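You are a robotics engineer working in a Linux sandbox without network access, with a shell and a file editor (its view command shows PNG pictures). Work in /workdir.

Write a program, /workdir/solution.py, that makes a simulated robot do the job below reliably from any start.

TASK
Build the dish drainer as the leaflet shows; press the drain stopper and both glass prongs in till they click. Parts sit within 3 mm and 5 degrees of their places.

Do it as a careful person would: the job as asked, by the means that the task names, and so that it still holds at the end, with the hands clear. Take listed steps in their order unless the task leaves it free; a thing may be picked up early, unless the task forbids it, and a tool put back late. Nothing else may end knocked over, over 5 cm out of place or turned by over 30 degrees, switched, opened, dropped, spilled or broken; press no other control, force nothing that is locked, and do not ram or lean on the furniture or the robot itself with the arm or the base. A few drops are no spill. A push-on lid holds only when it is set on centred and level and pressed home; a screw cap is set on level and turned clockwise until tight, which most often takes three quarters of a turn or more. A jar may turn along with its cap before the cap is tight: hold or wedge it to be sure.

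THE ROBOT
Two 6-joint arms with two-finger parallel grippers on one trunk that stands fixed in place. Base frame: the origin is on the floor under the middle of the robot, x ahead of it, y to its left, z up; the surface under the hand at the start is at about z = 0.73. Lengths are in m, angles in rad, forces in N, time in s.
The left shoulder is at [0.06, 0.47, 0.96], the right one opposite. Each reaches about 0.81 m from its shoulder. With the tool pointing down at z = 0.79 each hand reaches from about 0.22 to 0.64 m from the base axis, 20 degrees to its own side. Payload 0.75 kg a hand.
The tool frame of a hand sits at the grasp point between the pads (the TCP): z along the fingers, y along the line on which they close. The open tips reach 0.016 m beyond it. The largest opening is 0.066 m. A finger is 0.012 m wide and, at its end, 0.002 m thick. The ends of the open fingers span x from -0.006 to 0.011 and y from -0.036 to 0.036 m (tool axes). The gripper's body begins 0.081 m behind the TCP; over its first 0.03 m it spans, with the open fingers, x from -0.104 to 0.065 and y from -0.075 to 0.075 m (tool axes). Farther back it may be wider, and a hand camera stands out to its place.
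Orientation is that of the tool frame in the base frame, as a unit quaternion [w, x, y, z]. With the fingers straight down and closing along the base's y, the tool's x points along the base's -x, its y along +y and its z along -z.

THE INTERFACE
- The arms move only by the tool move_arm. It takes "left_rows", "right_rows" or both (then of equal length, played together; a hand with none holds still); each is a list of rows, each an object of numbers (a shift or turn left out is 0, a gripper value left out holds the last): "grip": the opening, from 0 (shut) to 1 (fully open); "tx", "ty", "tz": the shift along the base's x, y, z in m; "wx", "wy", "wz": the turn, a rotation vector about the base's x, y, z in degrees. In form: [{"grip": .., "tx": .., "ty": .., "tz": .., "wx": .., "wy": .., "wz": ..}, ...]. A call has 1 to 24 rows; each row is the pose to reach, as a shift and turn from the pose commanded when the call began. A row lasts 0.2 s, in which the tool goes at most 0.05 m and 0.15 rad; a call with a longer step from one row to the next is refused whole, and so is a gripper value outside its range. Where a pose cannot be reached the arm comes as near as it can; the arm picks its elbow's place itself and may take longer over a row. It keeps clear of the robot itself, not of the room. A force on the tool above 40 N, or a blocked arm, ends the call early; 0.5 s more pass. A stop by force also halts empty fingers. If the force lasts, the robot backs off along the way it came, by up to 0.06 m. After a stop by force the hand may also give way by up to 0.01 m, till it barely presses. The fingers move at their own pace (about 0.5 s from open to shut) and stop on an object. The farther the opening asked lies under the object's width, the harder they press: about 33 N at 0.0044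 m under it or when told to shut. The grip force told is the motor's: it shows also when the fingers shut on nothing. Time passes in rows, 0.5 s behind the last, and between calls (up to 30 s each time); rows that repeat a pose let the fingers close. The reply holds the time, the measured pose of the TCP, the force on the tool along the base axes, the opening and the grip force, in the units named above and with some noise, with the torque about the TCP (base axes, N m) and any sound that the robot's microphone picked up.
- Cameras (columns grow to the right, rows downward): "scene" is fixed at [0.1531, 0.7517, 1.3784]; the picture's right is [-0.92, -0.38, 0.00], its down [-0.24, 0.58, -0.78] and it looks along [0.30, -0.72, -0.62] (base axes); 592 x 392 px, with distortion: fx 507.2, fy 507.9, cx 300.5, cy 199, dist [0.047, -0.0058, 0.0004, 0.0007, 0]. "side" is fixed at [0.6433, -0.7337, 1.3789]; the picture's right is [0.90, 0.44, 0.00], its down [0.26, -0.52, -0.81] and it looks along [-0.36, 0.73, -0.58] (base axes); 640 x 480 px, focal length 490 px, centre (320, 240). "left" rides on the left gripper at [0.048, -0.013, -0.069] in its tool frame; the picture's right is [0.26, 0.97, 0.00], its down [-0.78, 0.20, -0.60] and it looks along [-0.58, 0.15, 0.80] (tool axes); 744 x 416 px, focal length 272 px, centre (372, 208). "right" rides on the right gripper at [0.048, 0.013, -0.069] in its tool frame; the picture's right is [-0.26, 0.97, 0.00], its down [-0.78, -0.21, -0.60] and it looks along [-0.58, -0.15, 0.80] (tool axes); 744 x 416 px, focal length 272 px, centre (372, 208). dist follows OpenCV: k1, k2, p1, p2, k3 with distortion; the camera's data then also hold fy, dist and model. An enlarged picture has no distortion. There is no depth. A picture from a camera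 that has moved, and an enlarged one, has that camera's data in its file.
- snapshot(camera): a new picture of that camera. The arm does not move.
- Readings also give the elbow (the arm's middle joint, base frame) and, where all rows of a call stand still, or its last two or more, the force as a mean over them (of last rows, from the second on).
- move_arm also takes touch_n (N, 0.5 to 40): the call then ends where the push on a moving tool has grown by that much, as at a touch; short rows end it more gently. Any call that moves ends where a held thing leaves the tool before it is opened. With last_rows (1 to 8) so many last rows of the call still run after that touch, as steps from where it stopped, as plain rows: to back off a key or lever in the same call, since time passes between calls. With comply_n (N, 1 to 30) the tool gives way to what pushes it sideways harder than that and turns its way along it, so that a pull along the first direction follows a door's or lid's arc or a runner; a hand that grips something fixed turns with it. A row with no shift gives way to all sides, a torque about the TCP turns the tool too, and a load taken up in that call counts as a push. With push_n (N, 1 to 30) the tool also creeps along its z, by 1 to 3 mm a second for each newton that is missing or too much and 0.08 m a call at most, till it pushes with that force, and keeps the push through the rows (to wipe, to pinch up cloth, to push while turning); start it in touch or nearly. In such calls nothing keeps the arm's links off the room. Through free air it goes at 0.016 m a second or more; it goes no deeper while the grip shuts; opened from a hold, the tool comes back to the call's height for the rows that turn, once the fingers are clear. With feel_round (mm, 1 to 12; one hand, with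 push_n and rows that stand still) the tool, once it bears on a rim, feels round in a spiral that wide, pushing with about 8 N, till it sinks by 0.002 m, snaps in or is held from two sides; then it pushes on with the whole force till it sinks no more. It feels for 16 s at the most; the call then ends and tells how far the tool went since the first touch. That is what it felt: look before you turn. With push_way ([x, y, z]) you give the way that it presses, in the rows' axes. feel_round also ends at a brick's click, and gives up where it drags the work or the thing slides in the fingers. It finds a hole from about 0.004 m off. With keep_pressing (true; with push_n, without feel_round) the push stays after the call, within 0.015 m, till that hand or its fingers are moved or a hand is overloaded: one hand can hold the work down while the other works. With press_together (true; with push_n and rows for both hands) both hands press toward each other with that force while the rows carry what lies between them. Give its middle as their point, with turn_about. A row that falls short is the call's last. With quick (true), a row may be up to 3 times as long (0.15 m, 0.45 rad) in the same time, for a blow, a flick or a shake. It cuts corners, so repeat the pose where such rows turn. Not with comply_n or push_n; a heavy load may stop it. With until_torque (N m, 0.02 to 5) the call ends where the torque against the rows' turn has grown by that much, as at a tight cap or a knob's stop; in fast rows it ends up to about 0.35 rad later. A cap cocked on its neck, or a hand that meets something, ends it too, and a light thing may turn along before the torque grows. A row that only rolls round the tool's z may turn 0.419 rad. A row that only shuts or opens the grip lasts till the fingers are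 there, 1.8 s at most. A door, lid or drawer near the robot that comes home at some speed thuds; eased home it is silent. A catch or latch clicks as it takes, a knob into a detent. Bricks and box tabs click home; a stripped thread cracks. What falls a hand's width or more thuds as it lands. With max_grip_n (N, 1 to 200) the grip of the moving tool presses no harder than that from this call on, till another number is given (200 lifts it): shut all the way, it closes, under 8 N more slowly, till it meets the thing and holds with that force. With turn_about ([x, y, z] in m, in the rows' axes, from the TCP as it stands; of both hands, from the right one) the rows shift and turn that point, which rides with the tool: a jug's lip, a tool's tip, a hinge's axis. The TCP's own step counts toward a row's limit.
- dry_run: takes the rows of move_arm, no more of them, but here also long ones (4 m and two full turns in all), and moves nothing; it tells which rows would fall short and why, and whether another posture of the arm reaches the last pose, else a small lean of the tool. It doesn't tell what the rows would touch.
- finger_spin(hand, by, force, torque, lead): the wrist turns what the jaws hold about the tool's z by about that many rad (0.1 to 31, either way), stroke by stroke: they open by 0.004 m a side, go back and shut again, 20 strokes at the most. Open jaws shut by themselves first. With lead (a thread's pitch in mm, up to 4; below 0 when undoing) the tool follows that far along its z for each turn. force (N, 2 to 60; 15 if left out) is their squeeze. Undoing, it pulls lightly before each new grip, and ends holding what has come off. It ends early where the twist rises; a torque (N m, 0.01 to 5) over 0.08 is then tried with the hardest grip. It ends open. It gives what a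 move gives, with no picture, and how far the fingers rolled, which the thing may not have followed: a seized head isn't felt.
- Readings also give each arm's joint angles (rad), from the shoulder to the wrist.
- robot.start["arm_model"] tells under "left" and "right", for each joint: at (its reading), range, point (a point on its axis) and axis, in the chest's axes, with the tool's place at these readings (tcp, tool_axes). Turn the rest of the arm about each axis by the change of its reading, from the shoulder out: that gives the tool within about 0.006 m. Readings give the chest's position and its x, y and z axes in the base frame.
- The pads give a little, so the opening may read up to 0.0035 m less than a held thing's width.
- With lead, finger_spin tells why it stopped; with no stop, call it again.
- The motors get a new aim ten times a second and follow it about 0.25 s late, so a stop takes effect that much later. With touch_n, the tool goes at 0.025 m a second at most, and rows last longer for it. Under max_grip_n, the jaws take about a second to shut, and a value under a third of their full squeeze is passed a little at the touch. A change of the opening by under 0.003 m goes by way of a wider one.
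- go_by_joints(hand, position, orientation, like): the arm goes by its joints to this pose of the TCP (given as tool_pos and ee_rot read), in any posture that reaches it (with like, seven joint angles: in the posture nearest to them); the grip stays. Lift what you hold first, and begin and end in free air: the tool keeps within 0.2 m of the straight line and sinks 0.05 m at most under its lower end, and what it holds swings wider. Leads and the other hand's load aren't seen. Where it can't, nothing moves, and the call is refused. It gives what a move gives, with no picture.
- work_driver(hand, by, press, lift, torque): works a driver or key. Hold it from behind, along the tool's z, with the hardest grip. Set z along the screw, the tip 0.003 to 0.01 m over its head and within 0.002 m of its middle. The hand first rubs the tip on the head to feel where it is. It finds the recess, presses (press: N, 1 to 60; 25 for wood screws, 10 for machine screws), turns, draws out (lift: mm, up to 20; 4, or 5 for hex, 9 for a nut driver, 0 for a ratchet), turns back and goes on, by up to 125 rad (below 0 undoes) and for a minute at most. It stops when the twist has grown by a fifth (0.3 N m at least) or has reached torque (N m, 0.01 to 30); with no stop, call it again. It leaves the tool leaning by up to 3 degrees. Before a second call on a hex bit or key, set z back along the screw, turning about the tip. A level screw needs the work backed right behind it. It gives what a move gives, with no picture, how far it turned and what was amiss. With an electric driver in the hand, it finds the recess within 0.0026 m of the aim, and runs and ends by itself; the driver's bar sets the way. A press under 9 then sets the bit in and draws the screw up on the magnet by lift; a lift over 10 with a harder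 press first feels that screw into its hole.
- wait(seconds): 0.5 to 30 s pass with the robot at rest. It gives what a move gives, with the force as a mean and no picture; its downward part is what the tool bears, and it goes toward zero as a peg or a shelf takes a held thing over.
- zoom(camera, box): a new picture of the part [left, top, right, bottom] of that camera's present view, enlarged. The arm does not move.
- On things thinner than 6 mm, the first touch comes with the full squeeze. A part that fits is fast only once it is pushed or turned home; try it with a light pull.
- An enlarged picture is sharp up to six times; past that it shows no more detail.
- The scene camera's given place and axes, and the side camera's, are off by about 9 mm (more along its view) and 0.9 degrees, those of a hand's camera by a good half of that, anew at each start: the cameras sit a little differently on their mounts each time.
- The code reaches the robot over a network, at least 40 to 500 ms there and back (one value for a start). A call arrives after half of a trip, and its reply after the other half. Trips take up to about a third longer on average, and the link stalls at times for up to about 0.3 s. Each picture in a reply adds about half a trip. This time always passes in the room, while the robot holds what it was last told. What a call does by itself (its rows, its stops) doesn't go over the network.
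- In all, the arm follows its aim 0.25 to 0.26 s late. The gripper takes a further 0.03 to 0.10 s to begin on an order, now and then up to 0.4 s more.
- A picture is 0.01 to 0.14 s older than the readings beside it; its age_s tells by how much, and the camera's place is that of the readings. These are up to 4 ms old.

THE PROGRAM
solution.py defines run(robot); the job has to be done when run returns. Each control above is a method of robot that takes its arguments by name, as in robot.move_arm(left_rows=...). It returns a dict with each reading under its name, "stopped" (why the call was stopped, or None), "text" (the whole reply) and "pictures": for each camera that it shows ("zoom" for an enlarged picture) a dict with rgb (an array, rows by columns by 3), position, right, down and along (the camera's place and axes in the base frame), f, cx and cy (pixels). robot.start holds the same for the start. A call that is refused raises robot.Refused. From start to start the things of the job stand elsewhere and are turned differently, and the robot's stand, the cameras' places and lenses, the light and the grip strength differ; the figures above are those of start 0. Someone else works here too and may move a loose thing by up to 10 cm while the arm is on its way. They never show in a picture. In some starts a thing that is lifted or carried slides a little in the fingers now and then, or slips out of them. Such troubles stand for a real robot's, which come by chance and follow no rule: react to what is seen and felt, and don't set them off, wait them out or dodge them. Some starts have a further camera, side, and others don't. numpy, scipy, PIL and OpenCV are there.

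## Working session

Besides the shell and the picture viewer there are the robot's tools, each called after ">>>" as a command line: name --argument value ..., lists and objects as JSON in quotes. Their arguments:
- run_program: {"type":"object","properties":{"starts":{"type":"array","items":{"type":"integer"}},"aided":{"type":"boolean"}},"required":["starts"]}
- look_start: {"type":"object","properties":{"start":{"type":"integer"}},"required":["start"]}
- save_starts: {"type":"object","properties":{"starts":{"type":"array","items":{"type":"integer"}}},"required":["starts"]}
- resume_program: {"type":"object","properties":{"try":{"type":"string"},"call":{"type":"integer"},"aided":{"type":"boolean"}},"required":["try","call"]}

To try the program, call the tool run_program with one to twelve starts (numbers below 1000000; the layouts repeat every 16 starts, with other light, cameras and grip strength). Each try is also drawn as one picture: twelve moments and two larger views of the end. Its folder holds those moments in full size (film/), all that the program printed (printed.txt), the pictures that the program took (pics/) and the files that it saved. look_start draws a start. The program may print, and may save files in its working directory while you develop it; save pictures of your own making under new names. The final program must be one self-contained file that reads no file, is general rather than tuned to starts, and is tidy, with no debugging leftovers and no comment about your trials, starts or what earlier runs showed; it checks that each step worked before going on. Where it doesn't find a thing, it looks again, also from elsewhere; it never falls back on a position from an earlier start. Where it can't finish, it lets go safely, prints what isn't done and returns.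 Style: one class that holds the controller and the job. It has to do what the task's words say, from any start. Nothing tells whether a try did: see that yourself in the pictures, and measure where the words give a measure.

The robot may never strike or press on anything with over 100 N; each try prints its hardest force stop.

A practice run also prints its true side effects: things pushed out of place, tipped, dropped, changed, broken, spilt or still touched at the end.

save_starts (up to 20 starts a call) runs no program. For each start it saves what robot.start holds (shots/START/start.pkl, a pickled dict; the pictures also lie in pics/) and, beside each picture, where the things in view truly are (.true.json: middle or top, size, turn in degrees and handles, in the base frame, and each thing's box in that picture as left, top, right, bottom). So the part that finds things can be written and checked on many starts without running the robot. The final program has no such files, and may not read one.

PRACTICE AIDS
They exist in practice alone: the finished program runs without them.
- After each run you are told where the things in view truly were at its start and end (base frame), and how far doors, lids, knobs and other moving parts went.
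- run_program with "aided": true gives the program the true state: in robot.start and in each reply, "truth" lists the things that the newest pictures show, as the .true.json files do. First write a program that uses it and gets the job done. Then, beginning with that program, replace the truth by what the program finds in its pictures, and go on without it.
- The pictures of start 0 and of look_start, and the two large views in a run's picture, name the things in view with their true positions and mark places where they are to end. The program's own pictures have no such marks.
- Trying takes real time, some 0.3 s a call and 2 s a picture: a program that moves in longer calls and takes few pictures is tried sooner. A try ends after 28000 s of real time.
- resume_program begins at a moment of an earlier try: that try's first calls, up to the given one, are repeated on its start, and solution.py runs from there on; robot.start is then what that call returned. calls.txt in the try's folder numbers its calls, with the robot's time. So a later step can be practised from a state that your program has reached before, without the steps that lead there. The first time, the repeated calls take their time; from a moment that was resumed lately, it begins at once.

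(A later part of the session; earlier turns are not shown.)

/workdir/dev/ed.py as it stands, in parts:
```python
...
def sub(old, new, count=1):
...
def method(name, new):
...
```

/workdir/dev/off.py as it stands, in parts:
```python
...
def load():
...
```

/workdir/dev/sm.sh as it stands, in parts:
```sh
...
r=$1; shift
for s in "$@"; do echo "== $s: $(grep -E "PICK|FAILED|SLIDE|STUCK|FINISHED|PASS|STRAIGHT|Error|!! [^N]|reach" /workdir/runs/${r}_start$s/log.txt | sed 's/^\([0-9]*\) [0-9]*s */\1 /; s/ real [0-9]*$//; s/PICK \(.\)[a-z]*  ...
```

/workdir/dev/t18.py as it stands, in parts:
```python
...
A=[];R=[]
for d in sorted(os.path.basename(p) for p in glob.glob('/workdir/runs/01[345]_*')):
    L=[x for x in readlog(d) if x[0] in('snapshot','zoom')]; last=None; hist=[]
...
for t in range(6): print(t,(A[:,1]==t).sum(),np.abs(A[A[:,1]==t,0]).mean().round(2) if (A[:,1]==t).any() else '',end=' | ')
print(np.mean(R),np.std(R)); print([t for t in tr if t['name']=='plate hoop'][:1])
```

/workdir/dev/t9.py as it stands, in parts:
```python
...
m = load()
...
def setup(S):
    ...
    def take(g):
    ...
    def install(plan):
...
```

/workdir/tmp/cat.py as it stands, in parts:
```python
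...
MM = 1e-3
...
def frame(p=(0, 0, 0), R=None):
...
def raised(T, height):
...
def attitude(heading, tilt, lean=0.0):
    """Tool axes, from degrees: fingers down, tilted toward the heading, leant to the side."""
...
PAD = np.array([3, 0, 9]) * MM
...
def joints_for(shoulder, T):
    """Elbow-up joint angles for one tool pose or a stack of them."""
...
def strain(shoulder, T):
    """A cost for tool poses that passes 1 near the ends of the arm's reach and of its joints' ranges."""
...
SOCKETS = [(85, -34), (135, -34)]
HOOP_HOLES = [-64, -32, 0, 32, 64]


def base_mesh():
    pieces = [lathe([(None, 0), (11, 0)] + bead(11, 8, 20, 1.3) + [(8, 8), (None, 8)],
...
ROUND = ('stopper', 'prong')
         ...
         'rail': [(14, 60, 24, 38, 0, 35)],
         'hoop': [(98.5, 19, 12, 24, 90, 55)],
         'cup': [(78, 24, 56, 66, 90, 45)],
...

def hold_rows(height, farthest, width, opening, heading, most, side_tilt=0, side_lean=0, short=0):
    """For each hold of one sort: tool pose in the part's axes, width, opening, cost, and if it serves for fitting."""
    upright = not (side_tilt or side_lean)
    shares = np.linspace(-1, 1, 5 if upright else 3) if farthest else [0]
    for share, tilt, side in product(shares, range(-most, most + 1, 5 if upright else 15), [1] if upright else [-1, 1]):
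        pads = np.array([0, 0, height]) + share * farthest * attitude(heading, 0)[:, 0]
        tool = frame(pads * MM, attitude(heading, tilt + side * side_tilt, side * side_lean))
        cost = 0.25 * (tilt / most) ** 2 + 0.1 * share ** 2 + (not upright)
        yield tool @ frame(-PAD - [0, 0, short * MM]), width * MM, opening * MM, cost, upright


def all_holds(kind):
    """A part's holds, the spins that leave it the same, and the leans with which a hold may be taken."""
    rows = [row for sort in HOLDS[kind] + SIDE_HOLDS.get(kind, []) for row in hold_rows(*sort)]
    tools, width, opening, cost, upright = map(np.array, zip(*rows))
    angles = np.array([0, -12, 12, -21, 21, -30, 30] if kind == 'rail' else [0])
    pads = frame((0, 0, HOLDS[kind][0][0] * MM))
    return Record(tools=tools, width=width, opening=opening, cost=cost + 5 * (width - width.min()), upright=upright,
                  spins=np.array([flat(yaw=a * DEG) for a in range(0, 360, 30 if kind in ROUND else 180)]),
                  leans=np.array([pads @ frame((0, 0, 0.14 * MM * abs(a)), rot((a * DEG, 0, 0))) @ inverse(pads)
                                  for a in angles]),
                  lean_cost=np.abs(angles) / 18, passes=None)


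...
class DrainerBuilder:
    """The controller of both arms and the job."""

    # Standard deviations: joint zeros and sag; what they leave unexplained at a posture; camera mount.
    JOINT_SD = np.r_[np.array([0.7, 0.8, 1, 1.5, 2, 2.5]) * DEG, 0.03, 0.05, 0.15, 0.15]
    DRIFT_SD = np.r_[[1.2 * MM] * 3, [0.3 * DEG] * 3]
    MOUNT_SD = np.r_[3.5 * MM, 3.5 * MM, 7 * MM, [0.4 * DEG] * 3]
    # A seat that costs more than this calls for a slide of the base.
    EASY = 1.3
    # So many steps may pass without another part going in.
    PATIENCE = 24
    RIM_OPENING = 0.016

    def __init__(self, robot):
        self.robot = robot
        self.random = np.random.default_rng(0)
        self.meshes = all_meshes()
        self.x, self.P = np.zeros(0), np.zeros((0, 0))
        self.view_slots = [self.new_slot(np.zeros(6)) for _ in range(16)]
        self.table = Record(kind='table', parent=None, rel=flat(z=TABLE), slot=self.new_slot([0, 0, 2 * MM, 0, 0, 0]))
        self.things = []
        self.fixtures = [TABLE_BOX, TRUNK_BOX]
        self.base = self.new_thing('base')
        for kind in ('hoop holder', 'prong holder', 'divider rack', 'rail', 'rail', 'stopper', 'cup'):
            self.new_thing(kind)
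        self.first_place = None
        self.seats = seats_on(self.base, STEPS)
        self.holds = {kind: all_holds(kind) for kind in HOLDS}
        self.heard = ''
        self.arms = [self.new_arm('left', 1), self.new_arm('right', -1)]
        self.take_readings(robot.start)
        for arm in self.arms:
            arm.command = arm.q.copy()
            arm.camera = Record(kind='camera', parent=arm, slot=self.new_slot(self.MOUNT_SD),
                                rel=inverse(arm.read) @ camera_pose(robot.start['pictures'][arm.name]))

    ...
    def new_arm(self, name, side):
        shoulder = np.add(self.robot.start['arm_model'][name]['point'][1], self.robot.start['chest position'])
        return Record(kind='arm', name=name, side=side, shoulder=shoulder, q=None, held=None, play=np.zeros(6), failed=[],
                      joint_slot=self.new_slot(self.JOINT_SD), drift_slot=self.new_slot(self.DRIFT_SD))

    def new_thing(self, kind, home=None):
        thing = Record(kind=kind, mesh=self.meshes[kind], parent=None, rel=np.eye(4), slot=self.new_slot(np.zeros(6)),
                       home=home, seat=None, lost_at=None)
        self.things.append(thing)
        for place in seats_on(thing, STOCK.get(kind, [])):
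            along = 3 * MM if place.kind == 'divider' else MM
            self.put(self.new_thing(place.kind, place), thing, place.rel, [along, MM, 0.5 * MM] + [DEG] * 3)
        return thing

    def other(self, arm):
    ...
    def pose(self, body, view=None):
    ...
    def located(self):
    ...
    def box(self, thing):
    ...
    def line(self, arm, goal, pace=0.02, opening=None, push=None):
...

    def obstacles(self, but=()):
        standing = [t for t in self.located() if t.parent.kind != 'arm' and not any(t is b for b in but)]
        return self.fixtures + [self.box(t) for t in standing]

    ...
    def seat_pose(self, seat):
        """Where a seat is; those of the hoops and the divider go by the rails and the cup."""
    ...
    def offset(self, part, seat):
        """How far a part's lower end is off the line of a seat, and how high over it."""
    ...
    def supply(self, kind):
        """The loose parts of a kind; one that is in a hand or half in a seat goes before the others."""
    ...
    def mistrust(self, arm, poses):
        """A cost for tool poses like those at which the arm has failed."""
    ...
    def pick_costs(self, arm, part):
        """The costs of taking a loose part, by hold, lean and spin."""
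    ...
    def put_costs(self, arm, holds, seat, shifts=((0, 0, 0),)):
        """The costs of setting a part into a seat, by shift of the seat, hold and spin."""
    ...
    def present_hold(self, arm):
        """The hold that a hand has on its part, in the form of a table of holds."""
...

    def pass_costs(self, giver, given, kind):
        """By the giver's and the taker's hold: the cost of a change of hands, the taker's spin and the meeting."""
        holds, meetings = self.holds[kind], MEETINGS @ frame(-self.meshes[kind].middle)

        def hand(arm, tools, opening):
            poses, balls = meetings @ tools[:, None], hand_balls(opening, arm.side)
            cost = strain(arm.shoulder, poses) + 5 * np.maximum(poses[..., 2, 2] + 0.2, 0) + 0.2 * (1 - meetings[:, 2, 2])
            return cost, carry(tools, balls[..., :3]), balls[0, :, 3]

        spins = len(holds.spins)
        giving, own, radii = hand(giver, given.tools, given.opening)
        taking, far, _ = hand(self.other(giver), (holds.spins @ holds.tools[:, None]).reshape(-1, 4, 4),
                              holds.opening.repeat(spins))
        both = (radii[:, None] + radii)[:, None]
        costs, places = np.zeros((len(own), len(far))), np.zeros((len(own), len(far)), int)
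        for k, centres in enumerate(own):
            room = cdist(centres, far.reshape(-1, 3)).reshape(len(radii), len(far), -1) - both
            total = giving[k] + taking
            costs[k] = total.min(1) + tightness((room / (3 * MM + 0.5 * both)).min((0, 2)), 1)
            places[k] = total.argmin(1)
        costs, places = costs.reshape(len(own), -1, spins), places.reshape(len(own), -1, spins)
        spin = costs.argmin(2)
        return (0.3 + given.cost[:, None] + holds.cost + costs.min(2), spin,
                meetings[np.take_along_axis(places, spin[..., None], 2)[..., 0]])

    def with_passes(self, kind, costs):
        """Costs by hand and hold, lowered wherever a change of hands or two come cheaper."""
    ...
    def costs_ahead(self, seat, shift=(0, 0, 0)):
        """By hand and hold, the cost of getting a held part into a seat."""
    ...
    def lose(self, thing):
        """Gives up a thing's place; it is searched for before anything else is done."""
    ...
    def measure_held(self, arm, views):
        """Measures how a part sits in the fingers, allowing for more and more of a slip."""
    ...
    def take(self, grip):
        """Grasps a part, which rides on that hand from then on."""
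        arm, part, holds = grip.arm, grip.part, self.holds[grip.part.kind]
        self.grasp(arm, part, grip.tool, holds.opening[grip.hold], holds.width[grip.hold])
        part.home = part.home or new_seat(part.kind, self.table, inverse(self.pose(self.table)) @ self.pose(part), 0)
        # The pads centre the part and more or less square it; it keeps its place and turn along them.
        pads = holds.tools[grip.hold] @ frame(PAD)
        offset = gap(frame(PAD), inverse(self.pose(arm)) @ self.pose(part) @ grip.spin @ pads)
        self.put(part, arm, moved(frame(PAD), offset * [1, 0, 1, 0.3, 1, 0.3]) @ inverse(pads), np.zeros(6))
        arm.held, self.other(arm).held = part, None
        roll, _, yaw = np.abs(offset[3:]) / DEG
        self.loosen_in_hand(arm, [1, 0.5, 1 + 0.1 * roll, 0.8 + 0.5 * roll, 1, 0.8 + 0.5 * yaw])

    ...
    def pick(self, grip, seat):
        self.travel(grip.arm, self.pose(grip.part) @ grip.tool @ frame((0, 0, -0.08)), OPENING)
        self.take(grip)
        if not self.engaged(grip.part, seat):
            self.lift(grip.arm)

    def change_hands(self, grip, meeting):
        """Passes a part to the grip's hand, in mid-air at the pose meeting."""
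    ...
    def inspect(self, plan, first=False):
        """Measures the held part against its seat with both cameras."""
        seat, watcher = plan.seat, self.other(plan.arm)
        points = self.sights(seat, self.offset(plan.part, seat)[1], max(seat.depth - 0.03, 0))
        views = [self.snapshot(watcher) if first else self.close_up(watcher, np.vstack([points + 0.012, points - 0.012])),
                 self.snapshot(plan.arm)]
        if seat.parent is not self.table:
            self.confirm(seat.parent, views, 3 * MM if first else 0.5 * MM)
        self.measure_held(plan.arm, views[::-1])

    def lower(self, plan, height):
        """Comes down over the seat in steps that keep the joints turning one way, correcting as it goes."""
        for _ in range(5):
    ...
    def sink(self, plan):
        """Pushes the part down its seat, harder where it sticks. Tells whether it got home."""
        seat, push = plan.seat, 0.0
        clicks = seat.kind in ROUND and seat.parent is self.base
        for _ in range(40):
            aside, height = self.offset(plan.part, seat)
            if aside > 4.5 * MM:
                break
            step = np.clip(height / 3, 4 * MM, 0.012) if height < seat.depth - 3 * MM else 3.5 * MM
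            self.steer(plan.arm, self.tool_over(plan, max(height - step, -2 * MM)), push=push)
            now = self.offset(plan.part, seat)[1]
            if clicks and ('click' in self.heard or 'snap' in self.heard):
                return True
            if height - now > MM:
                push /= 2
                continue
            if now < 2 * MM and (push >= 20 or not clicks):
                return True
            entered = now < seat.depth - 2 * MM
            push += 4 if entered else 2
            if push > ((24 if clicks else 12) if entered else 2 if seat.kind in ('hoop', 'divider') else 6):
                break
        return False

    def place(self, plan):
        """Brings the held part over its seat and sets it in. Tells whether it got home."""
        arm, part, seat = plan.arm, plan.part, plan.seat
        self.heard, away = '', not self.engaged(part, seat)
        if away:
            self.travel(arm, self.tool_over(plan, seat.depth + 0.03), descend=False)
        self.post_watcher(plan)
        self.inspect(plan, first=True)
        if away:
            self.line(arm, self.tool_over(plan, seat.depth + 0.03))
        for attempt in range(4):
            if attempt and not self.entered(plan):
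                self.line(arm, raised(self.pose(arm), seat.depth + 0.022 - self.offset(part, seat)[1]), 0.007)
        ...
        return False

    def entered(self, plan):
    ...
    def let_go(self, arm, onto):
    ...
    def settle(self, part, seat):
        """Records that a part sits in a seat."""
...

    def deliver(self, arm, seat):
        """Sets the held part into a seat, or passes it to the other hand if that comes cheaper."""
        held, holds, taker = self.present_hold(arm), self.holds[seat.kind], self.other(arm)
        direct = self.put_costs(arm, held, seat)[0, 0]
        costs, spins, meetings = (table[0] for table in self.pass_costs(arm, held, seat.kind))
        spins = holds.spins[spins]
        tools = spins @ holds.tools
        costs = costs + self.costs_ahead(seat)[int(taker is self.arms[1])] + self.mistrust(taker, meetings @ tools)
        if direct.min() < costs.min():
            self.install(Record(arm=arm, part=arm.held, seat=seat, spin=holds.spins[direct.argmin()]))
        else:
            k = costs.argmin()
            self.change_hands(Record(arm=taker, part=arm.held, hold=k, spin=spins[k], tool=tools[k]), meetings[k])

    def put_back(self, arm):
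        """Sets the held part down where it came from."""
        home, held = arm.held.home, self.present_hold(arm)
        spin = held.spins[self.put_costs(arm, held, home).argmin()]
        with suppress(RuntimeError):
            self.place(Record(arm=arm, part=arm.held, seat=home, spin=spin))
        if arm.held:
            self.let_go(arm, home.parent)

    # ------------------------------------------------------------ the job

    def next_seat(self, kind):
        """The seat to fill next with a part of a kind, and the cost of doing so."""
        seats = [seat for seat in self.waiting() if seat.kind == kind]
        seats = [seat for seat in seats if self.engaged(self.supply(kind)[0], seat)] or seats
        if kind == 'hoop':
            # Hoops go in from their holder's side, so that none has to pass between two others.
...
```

```bash
cd /workdir/dev && python3 - <<'E'
from ed import *
method('hold_rows','''
def hold_rows(model, height, farthest, width, opening, heading, most, side_tilt=0, side_lean=0, short=0):
    """For each hold of one sort: tool pose in the part's axes, width, opening, cost, and if it serves for fitting."""
    upright = not (side_tilt or side_lean)
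    shifts = np.unique(np.linspace(-farthest, farthest, 5 if upright else 3))
    for shift, tilt, side in product(shifts, range(-most, most + 1, 5 if upright else 15), [1] if upright else [-1, 1]):
        pads = np.array([0, 0, height]) + shift * attitude(heading, 0)[:, 0]
        tool = frame(pads * MM, attitude(heading, tilt + side * side_tilt, side * side_lean))
        # A part that is held off its middle swings this far if the grip gives.
        swing = np.arctan2(abs(shift), abs(height - model.middle[2] / MM))
        cost = 0.25 * (tilt / most) ** 2 + 0.4 * swing + (not upright)
        yield tool @ frame(-PAD - [0, 0, short * MM]), width * MM, opening * MM, cost, upright
''')
sub('def all_holds(kind):','def all_holds(kind, model):')
sub('hold_rows(*sort)','hold_rows(model, *sort)')
sub('all_holds(kind) for','all_holds(kind, self.meshes[kind]) for')
sub('''    # A seat that costs more than this calls for a slide of the base.
    EASY = 1.3
''','''    # A seat that costs more than EASY calls for a slide of the base; beyond HOPELESS, a hold is of no use.
    EASY = 1.3
    HOPELESS = 9
''')
sub('''        arm.held, self.other(arm).held = part, None
''','''        arm.held, arm.tool, self.other(arm).held = part, holds.tools[grip.hold], None
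''')
sub("q=None, held=None, play","q=None, held=None, tool=None, play")
sub('''        self.measure_held(plan.arm, views[::-1])
''','''        self.measure_held(plan.arm, views[::-1])
        if self.plan_for(plan.arm, seat).cost > self.HOPELESS:
            raise RuntimeError('the %s cannot be set down as it is held' % seat.kind)
''')
sub('''            if aside > 4.5 * MM:
                break
''','''            if aside > 4.5 * MM and height > seat.depth - 4 * MM:
                break
''')
sub('''            if now < 2 * MM and (push >= 20 or not clicks):
''','''            if now < 2 * MM and (not clicks or seen_down and push >= 20):
''')
sub('''        clicks = seat.kind in ROUND and seat.parent is self.base
''','''        clicks = seat.kind in ROUND and seat.parent is self.base
        seen_down = self.offset(plan.part, seat)[1] < 1.5 * MM
''')
sub("            if attempt and not self.entered(plan):","            if (attempt or not away) and not self.entered(plan):")
sub('''    def pass_costs(self''','''    def plan_for(self, arm, seat):
        """The cheapest way to set a part into a seat with the hold that the hand has on it."""
        hold = self.present_hold(arm)
        costs = self.put_costs(arm, hold, seat)
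        return Record(arm=arm, part=arm.held, seat=seat, spin=hold.spins[costs.argmin()], cost=costs.min())

    def pass_costs(self''')
method('deliver','''
    def deliver(self, arm, seat):
        """Sets the held part into a seat, or passes it to the other hand if that comes cheaper."""
        plan, holds, taker = self.plan_for(arm, seat), self.holds[seat.kind], self.other(arm)
        costs, spins, meetings = (table[0] for table in self.pass_costs(arm, self.present_hold(arm), seat.kind))
        spins = holds.spins[spins]
        tools = spins @ holds.tools
        costs = costs + self.costs_ahead(seat)[int(taker is self.arms[1])] + self.mistrust(taker, meetings @ tools)
        plan.part.tries += 1
        if plan.part.tries > 5 or min(plan.cost, costs.min() - 5) > self.HOPELESS:
            self.put_back(arm)
        elif plan.cost < min(costs.min(), self.HOPELESS):
            self.install(plan)
        else:
            k = costs.argmin()
            self.change_hands(Record(arm=taker, part=plan.part, hold=k, spin=spins[k], tool=tools[k]), meetings[k])
''')
method('put_back','''
    def put_back(self, arm):
        """Sets the held part down where it came from, by sight if that can be done."""
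        part, home = arm.held, arm.held.home
        plan = self.plan_for(arm, home)
        try:
            self.place(plan)
        except RuntimeError:
            if not arm.held:
                raise
            with suppress(RuntimeError):
                self.line(arm, raised(self.seat_pose(home), home.depth + 3 * MM) @ plan.spin @ arm.tool, 0.007)
        if arm.held:
            self.let_go(arm, home.parent)
            self.lose(part)
''')
sub("home=home, seat=None, lost_at=None)","home=home, seat=None, lost_at=None, tries=0)")
sub('''        self.take(grip)
        if not self.engaged''','''        self.take(grip)
        grip.part.tries = 0
        if not self.engaged''')
E
(OMP_NUM_THREADS=1 python3 t9.py 0 1 2 3 4 5 6 7 > /tmp/o1 2>&1 & OMP_NUM_THREADS=1 python3 t9.py 8 9 10 11 12 13 14 15 > /tmp/o2 2>&1; wait); cat /tmp/o1 /tmp/o2 | sed -E 's/ [a-z][LR][0-9]+\/0:0\.[0-4]//g'
```

```text
0 [SLIDE r[-3  0]] rL35/0:0.8[SLIDE l[-7  4]] 16s
1 [SLIDE l[-1  4]] rL30/0:0.7[SLIDE l[-9 -1]] 13s
2  rR15/0:8.0!![SLIDE l[-10  -8]][SLIDE l[0 9]] hL25/10:0.6 hL35/19:1.7 14s
3  rL35/0:1.0[SLIDE l[-10  -2]] dR40/0:0.6 12s
4 [SLIDE l[-6  1]] dR50/0:0.8 12s
5  rR30/0:0.7[SLIDE l[-10   9]] 12s
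6  rR28/0:1.1[SLIDE r[-9  4]] 12s
7  rR25/0:1.0[SLIDE l[-10   7]] 11s
8  rL30/0:0.7[SLIDE l[-8  6]] 16s
9 [SLIDE r[-8  0]] rL30/0:1.1[SLIDE r[-2  1]] hL25/0:0.8 hL50/19:1.9>R20/19(30) 14s
10 [SLIDE l[-5  7]] rL30/0:0.6[SLIDE l[-5 -1]] dR40/0:0.5 pR40/0:0.6 pR45/0:1.0 13s
11  rL30/60:1.9[SLIDE l[-10   1]] dR35/0:0.5 12s
12  sR35/0:0.7 rR35/0:0.8[SLIDE r[-10   3]] hL25/0:2.0 hL20/19:4.1!!>R55/9(29)>L55/19(0)>R15/19(30) 17s
13  rR15/0:7.6!![SLIDE l[-10  -3]][SLIDE l[0 9]] hL25/10:0.6 hL30/19:2.0 14s
14  rR19/0:0.9[SLIDE r[-10   6]] hL50/19:1.8>R20/19(30) hL50/19:1.8>R20/19(30) hL50/19:1.9>R20/19(30) hL55/19:1.8>R15/19(29) 20s
15  rL21/0:1.4 rL26/60:3.2!! 12s
```

```bash
cd /workdir/dev && cat > t22.py <<'E'
from t9 import *
np.set_printoptions(precision=1,suppress=True,linewidth=200)
b=setup(12); H=b.holds['hoop']
for s in b.seats[:3]: b.settle(b.supply(s.kind)[0],s)
b.base.rel=m.frame((-.1,.03,0))@b.base.rel
seat=min(b.seats[3:8],key=lambda s:b.seat_pose(s)[1,3]); print(b.seat_pose(seat)[:3,3])
row=slice(4*23,5*23,2); print((H.tools[4*23+11]@m.frame(m.PAD))[:3,3]); print('tilt',np.arange(-55,56,10))
for p in b.supply('hoop'): print('pickL',np.minimum(b.pick_costs(b.arms[0],p).min((1,2))[row],99))
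print('putR ',np.minimum(b.put_costs(b.arms[1],H,seat)[0].min(1)[row],99))
b.with_passes('hoop',np.zeros((2,len(H.tools)))); print(np.minimum(H.passes[row,row],99)[6:,6:])
p=b.supply('hoop')[-1]
for h in range(4*23+14,5*23,2):
    for T,a in ((b.pose(p),b.arms[0]),(b.seat_pose(seat),b.arms[1])):
        P=T@H.spins@H.tools[h]; k=m.strain(a.shoulder,P).argmin(); print(np.round(m.joints_for(a.shoulder,P[k])[3:]*10),np.round(m.joints_for(a.shoulder,m.raised(P[k],.1))[3:]*10),end=' ')
    print()
E
python3 t22.py; python3 -c "
import pickle;s=pickle.load(open('/workdir/shots/0/start.pkl','rb'));print(s['arm_model']['left']['range'])"
```

```text
[ 0.4 -0.1  0.7]
[-0.  -0.   0.1]
tilt [-55 -45 -35 -25 -15  -5   5  15  25  35  45  55]
pickL [37.5 33.7  1.2  0.2  0.2  0.2  0.2  0.2  1.4 11.7 42.7 40.5]
pickL [26.8 21.2  1.3  0.2  0.2  0.2  0.2  0.2  1.3 10.5 22.8 28.8]
pickL [17.1 10.5  1.8  0.2  0.2  0.2  0.2  0.2  1.1  7.6 10.1 17.2]
pickL [11.   6.3  3.   0.2  0.2  0.2  0.2  0.2  0.8  4.9  5.2  9.9]
pickL [7.4 4.  2.6 0.3 0.2 0.2 0.2 0.2 0.6 2.9 3.  5.6]
putR  [0.5 0.4 0.3 0.3 0.2 0.2 0.2 0.2 0.3 0.3 0.4 0.5]
[[23.8 25.6 21.8 27.1 21.3 17.2]
 [25.6 21.5 25.6 23.5 25.7 15.1]
 [21.8 25.6 24.4 25.7 15.   6.8]
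 [27.1 23.5 25.7 15.   6.6  2.1]
 [21.3 25.7 15.   6.6  2.   1.1]
 [17.2 15.1  6.8  2.1  1.1  1.2]]
[ 1.  7. -4.] [ 1. 10. -4.] [-3.  9. 12.] [-2. 12. 11.] 
[ 3.  5. -7.] [ 2.  8. -5.] [-5.  8. 14.] [-4. 11. 13.] 
[  9.   3. -12.] [ 5.  6. -7.] [-8.  8. 17.] [-7. 10. 15.] 
[ 18.   3. -22.] [  9.   4. -12.] [-11.   9.  20.] [-9. 10. 17.] 
[ 23.   5. -27.] [ 17.   4. -20.] [-13.  10.  22.] [-11.  11.  19.] 
[[-3.05433, 3.05433], [-1.81514, 1.22173], [0.0, 0.0], [0.03491, 3.10669], [-3.05433, 3.05433], [-1.8326, 2.19911], [-3.05433, 3.05433]]
```

```bash
cd /workdir/dev && python3 - <<'E'
from ed import *
sub("(98.5, 19, 12, 24, 90, 55)","(98.5, 19, 12, 24, 90, 70)")
sub("0.25 * (tilt / most) ** 2","0.25 * (tilt / min(most, 55)) ** 2")
E
(OMP_NUM_THREADS=1 python3 t9.py 2 9 > /tmp/o1 2>&1 & OMP_NUM_THREADS=1 python3 t9.py 12 13 14 > /tmp/o2 2>&1; wait); cat /tmp/o1 /tmp/o2 | sed -E 's/ [a-z][LR][0-9]+\/0:0\.[0-4]//g'; cd ..; for s in 14 15 6; do grep "END hoop" runs/019_start$s/log.txt | sed 's/.*tilt//' | tr '\n' ' '; done; echo; grep -B6 "END hoop" runs/019_start15/log.txt | grep -v confirm | cut -c1-110
```

```text
2  rR15/0:8.0!![SLIDE l[-10  -8]][SLIDE l[0 9]] hL25/10:0.6 hL35/19:1.7 17s
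9 [SLIDE r[-8  0]] rL30/0:1.1[SLIDE r[-2  1]] hL25/0:0.8 hL50/19:1.9>R20/19(30) 14s
12  sR35/0:0.7 rR35/0:0.8[SLIDE r[-10   3]] hL25/0:2.0 hL20/19:4.1!!>R55/9(29)>L65/19(0)>R15/0(30) 19s
13  rR15/0:7.6!![SLIDE l[-10  -3]][SLIDE l[0 9]] hL25/10:0.6 hL30/19:2.0 13s
14  rR19/0:0.9[SLIDE r[-10   6]] hL50/19:1.8>R20/19(30) hL50/19:1.8>R20/19(30) hL50/19:1.9>R20/19(30) hL60/19:1.7>R25/0(0) 20s
 1.5/1  0.2/0  0.4/0  2.8/3  0.3/0  1.1/2  0.1/2  1.3/3  0.3/2  0.3/0  0.6/0  1.1/0  0.9/0  0.8/1  2.0/2 
201 278s     steer [-0.6 0.9 3.3][0.2 0.2 -0.3] push 0.125 F [3 -2 4]
202 279s     steer [-0.5 1.2 1.3][0.2 0.3 -0.2] push 0.0625 F [2 1 5]
203 280s     steer [-0.3 1.0 -0.0][0.2 0.1 -0.2] push 0.03125 F [4 -0 7]
204 282s     steer [-0.3 1.0 -0.2][0.2 0.1 -0.2] push 0.015625 F [8 -4 10]
206 284s   grip 0.0240 0.0241
209 286s END hoop True hoo:0.74/277 hof:0.74/164 [2.0 -0.3] err [-0.4 2.1 -0.2] tilt 1.1/2
--
242 325s     steer [1.1 -0.3 9.6][-0.2 -0.2 -0.1] push 0.0 F [4 -3 6]
243 326s     steer [-1.3 1.6 2.1][0.1 0.1 0.0] push 4.0 F [5 -4 6]
244 327s     steer [0.6 0.7 -0.7][-0.1 -0.3 0.0] push 2.0 F [11 -8 15]
245 328s     steer [0.8 0.3 -0.6][-0.2 -0.4 0.1] push 1.0 F [12 -10 12]
247 330s   grip 0.0240 0.0241
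250 332s END hoop True hoo:0.79/248 hof:0.74/169 [1.9 -0.1] err [-0.1 0.9 -0.0] tilt 0.1/2
--
298 382s     steer [-2.0 3.2 10.4][0.6 0.2 0.2] push 4.0 F [2 -1 6]
299 383s     steer [-2.2 2.8 3.2][0.3 0.3 0.1] push 2.0 F [3 -4 4]
300 384s     steer [-1.6 2.4 0.3][0.1 0.1 -0.1] push 1.0 F [1 -1 6]
301 386s     steer [-0.6 1.1 0.0][-0.1 -0.0 -0.0] push 0.5 F [3 -2 6]
303 388s   grip 0.0240 0.0241
306 390s END hoop True hoo:0.80/243 hof:0.74/168 [1.6 -0.2] err [0.6 0.6 -0.2] tilt 1.3/3
--
338 427s     steer [0.2 0.8 5.8][-0.0 0.2 0.0] push 0.0 F [4 -3 5]
339 428s     steer [0.1 0.8 3.3][-0.0 0.3 0.0] push 0.0 F [2 -2 5]
340 429s     steer [0.7 0.4 -0.1][-0.1 0.0 0.1] push 0.0 F [4 -2 6]
341 430s     steer [0.7 0.4 -0.5][-0.1 0.0 -0.0] push 0.0 F [3 -2 6]
343 432s   grip 0.0240 0.0241
346 435s END hoop True hoo:0.79/248 hof:0.78/162 [1.6 -0.0] err [0.7 -0.2 -0.0] tilt 0.3/2
--
378 474s     steer [-0.4 1.1 9.5][0.4 0.2 0.3] push 0.0 F [10 -10 2]
379 475s     steer [-0.6 1.4 4.6][0.3 0.1 0.2] push 0.0 F [6 -8 4]
380 476s     steer [-0.6 1.5 1.2][0.2 -0.0 0.2] push 0.0 F [8 -8 4]
381 478s     steer [-0.6 1.3 0.6][0.1 -0.0 0.2] push 0.0 F [4 -5 6]
383 480s   grip 0.0240 0.0241
386 482s END hoop True hoo:0.72/210 hof:0.81/159 [0.7 -0.5] err [0.8 -0.6 -0.5] tilt 0.3/0
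```

```bash
cd /workdir/dev && cat > t22.py <<'E'
from t9 import *
np.set_printoptions(precision=1,suppress=True,linewidth=200)
b=setup(12); H=b.holds['hoop']
for s in b.seats[:3]: b.settle(b.supply(s.kind)[0],s)
b.base.rel=m.frame((-.1,.03,0))@b.base.rel
seats=sorted(b.seats[3:8],key=lambda s:b.seat_pose(s)[1,3]); seat=seats[0]
b.settle(b.supply('hoop')[0],seats[1])
b.with_passes('hoop',np.zeros((2,len(H.tools))))
put=b.put_costs(b.arms[1],H,seat)[0].min(1)
nm=lambda h:(h//29-2,h%29*5-70)
for p in b.supply('hoop'):
    pk=b.pick_costs(b.arms[0],p).min((1,2)); c=pk[:,None]+H.passes+put
    for k in np.argsort(c.ravel())[:3]:
        i,j=np.unravel_index(k,c.shape); print(nm(i),nm(j),np.array([pk[i],H.passes[i,j],put[j]]),end=' ')
    print()
print(pk[:29]); print(put[4*29:5*29]); print(H.passes[9:15,4*29+22:5*29]); print(H.passes.T[9:15,4*29+22:5*29])
E
python3 t22.py | sed 's/np.int64//g'
```

```text
((-2), (-20)) ((2), (40)) [0.4 1.9 1.8] ((-2), (-15)) ((2), (40)) [0.2 2.1 1.8] ((-2), (-20)) ((2), (35)) [0.4 2.6 1.1] 
((-2), (-15)) ((2), (40)) [0.2 2.1 1.8] ((-2), (-20)) ((2), (40)) [0.6 1.9 1.8] ((-2), (-15)) ((2), (45)) [0.2 1.6 2.5] 
((-2), (-15)) ((2), (40)) [0.2 2.1 1.8] ((-2), (-15)) ((2), (45)) [0.2 1.6 2.5] ((-1), (-20)) ((2), (35)) [0.3 3.  1.1] 
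((-2), (-25)) ((2), (40)) [0.9 1.5 1.8] ((-2), (-25)) ((2), (35)) [0.9 2.3 1.1] ((-2), (-15)) ((2), (40)) [0.5 2.1 1.8] 
[23.1 22.2 10.3  7.4  4.6  3.4  3.6  3.1  1.7  0.9  1.1  0.5  0.2  0.2  0.2  0.2  0.2  0.2  0.2  0.4  1.   2.4  3.8  4.1  4.9  7.6 12.2 28.5 35.7]
[18.6 14.  11.2  7.2  4.3  3.6  2.8  2.   1.3  0.7  0.4  0.2  0.2  0.2  0.2  0.2  0.2  0.2  0.3  0.4  0.7  1.1  1.8  2.5  3.3  4.1  4.6  7.3 11.2]
[[1.5 1.  1.  1.1 1.1 1.2 1.2]
 [1.9 1.3 1.  1.  1.1 1.1 1.2]
 [2.1 1.6 1.1 1.  1.1 1.1 1.2]
 [3.4 1.8 1.3 1.1 1.1 1.1 1.2]
 [5.9 3.4 1.8 1.2 1.1 1.1 1.2]
 [9.4 5.9 3.4 1.8 1.1 1.1 1.2]]
[[1.5 1.  1.  1.1 1.1 1.2 1.2]
 [1.9 1.3 1.  1.  1.1 1.1 1.2]
 [2.1 1.6 1.1 1.  1.1 1.1 1.2]
 [3.4 1.8 1.3 1.1 1.1 1.1 1.2]
 [5.9 3.4 1.8 1.2 1.1 1.1 1.2]
 [9.4 5.9 3.4 1.8 1.1 1.1 1.2]]
```

```bash
cd /workdir/dev && python3 - <<'E'
from ed import *
method('obstacles','''
    def solids(self, thing):
        """Boxes that cover a thing."""
        if thing.kind != 'hoop':
            return [self.box(thing)]
        return [(self.pose(thing) @ frame((0, 0, height * MM)), np.array(half) * MM) for height, half in HOOP_BOXES]

    def obstacles(self, but=()):
        standing = [t for t in self.located() if t.parent.kind != 'arm' and not any(t is b for b in but)]
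        return self.fixtures + [box for thing in standing for box in self.solids(thing)]
''')
sub("HOOP_HOLES = [-64, -32, 0, 32, 64]\n","HOOP_HOLES = [-64, -32, 0, 32, 64]\n# Heights of the middles and half sizes of boxes that cover a hoop.\nHOOP_BOXES = [(95, (6, 28, 7)), (93, (3, 48, 5)), (45, (3, 58, 45))]\n")
E
(OMP_NUM_THREADS=1 python3 t9.py 2 9 > /tmp/o1 2>&1 & OMP_NUM_THREADS=1 python3 t9.py 12 13 14 > /tmp/o2 2>&1; wait); cat /tmp/o1 /tmp/o2 | sed -E 's/ [a-z][LR][0-9]+\/0:0\.[0-4]//g'; head -3 ../runs/019_start15/calls.txt; sed -n '203,210p' ../runs/019_start15/calls.txt | cut -c1-200
```

```text
2  rR15/0:8.0!![SLIDE l[-10  -8]][SLIDE l[0 9]] hL25/10:0.6 hL40/19:1.0 19s
9 [SLIDE r[-8  0]] rL25/0:0.9[SLIDE r[-2  1]] hL25/19:0.7 hL45/19:1.2 15s
12  sR35/0:0.7 rR35/0:0.8[SLIDE r[-10   3]] hL25/0:2.0 hL20/0:2.2>R60/19(29) 22s
13  rR15/0:7.6!![SLIDE l[-10  -3]][SLIDE l[0 9]] hL25/19:0.6 hL35/19:1.6 15s
14  rR19/0:0.9[SLIDE r[-10   6]] hL50/19:1.6 hL60/0:1.6>R20/19(30) hL50/9:1.7>R25/19(30) hL60/0:1.6>R25/19(29) 20s
1 2.0 s move_arm
2 2.1 s snapshot
3 4.1 s move_arm
203 280.4 s move_arm
204 281.5 s move_arm
205 282.5 s move_arm
206 283.6 s move_arm
207 285.8 s move_arm
208 286.0 s zoom
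209 286.2 s snapshot
210 289.5 s move_arm
```

```bash
cd /workdir/dev && sed -i "s/01\[345\]_\*')/'+sys.argv[1]+'_*')/; s/\[:110\]/[:200]/; s/; print(\[t for t in tr if t\['name'\]=='plate hoop'\]\[:1\])//" t18.py && python3 t18.py '01[59]'
```

```text
015_start10 rails -1.0 [ 3. -3. -2. -3. -3.]  0 04 040 0400 04000 44344
015_start2 rails -1.0 [-2. -2. -3.  3.  0.]  3  0 40 0 30 440 4040 40440 4440 23440
015_start3 rails -1.2 [-0.2 -0.2 -0.   3.1 -2.8]  2 20 201 2002 0002 00042 00044
015_start4 rails -0.9 [ 2.   2.2  1.5 -0.4 -2.1]  3 32 422 4221 43302 43303
019_start14 rails -1.0 [0. 3. 0. 0. 0.]  1 01 001 3000 04000
019_start15 rails -1.0 [-3.  -3.  -3.  -2.   0.1]  2 32 443 4432 44320 44420 44430
019_start6 rails -0.5 [ 0.5  0.5 -0.5  0.5 -2.5]  0 00 000 0001 00002
0 14 0.21 | 1 0  | 2 2 2.26 | 3 6 1.98 | 4 13 2.91 | 5 0  | -0.9508134390170062 0.20484772094395615
```

```bash
cd /workdir; ls; wc -l src/*.py dev/*.py; cat mk.sh
```

```text
dev
mk.sh
mont.py
pics
runs
shots
solution.py
src
start0
tmp
   414 src/a_geo.py
   155 src/b_vis.py
   348 src/c_est.py
   196 src/d_move.py
   204 src/e_plan.py
   390 src/f_job.py
    23 dev/e1.py
    41 dev/e2.py
    48 dev/e3.py
    17 dev/e4.py
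    20 dev/e5.py
    13 dev/e6.py
    18 dev/e7.py
    39 dev/e8.py
    16 dev/ed.py
    81 dev/kin.py
   113 dev/models.py
    53 dev/off.py
     8 dev/ov.py
    40 dev/replay.py
    28 dev/t1.py
    15 dev/t10.py
    27 dev/t11.py
    17 dev/t12.py
    15 dev/t13.py
    16 dev/t14.py
    16 dev/t15.py
    17 dev/t16.py
    12 dev/t17.py
    19 dev/t18.py
     8 dev/t19.py
    13 dev/t2.py
    18 dev/t20.py
    13 dev/t21.py
    16 dev/t22.py
    24 dev/t3.py
    37 dev/t4.py
    20 dev/t5.py
    27 dev/t6.py
    36 dev/t7.py
    25 dev/t8.py
    40 dev/t9.py
   140 dev/vis.py
    91 dev/wrap.py
  2927 total
#!/bin/sh
# mk.sh [final]
cd /workdir
python3 - "$1" <<'PY'
import glob,sys
parts=[open(f).read().strip('\n') for f in sorted(glob.glob('src/*.py'))]
out=parts[0]
for p in parts[1:]: out+=('\n\n' if p.startswith(' ') else '\n\n\n')+p
out+='\n'
if sys.argv[1]!='final': out+=open('dev/wrap.py').read()
open('solution.py','w').write(out); compile(out,'solution.py','exec')
PY
```

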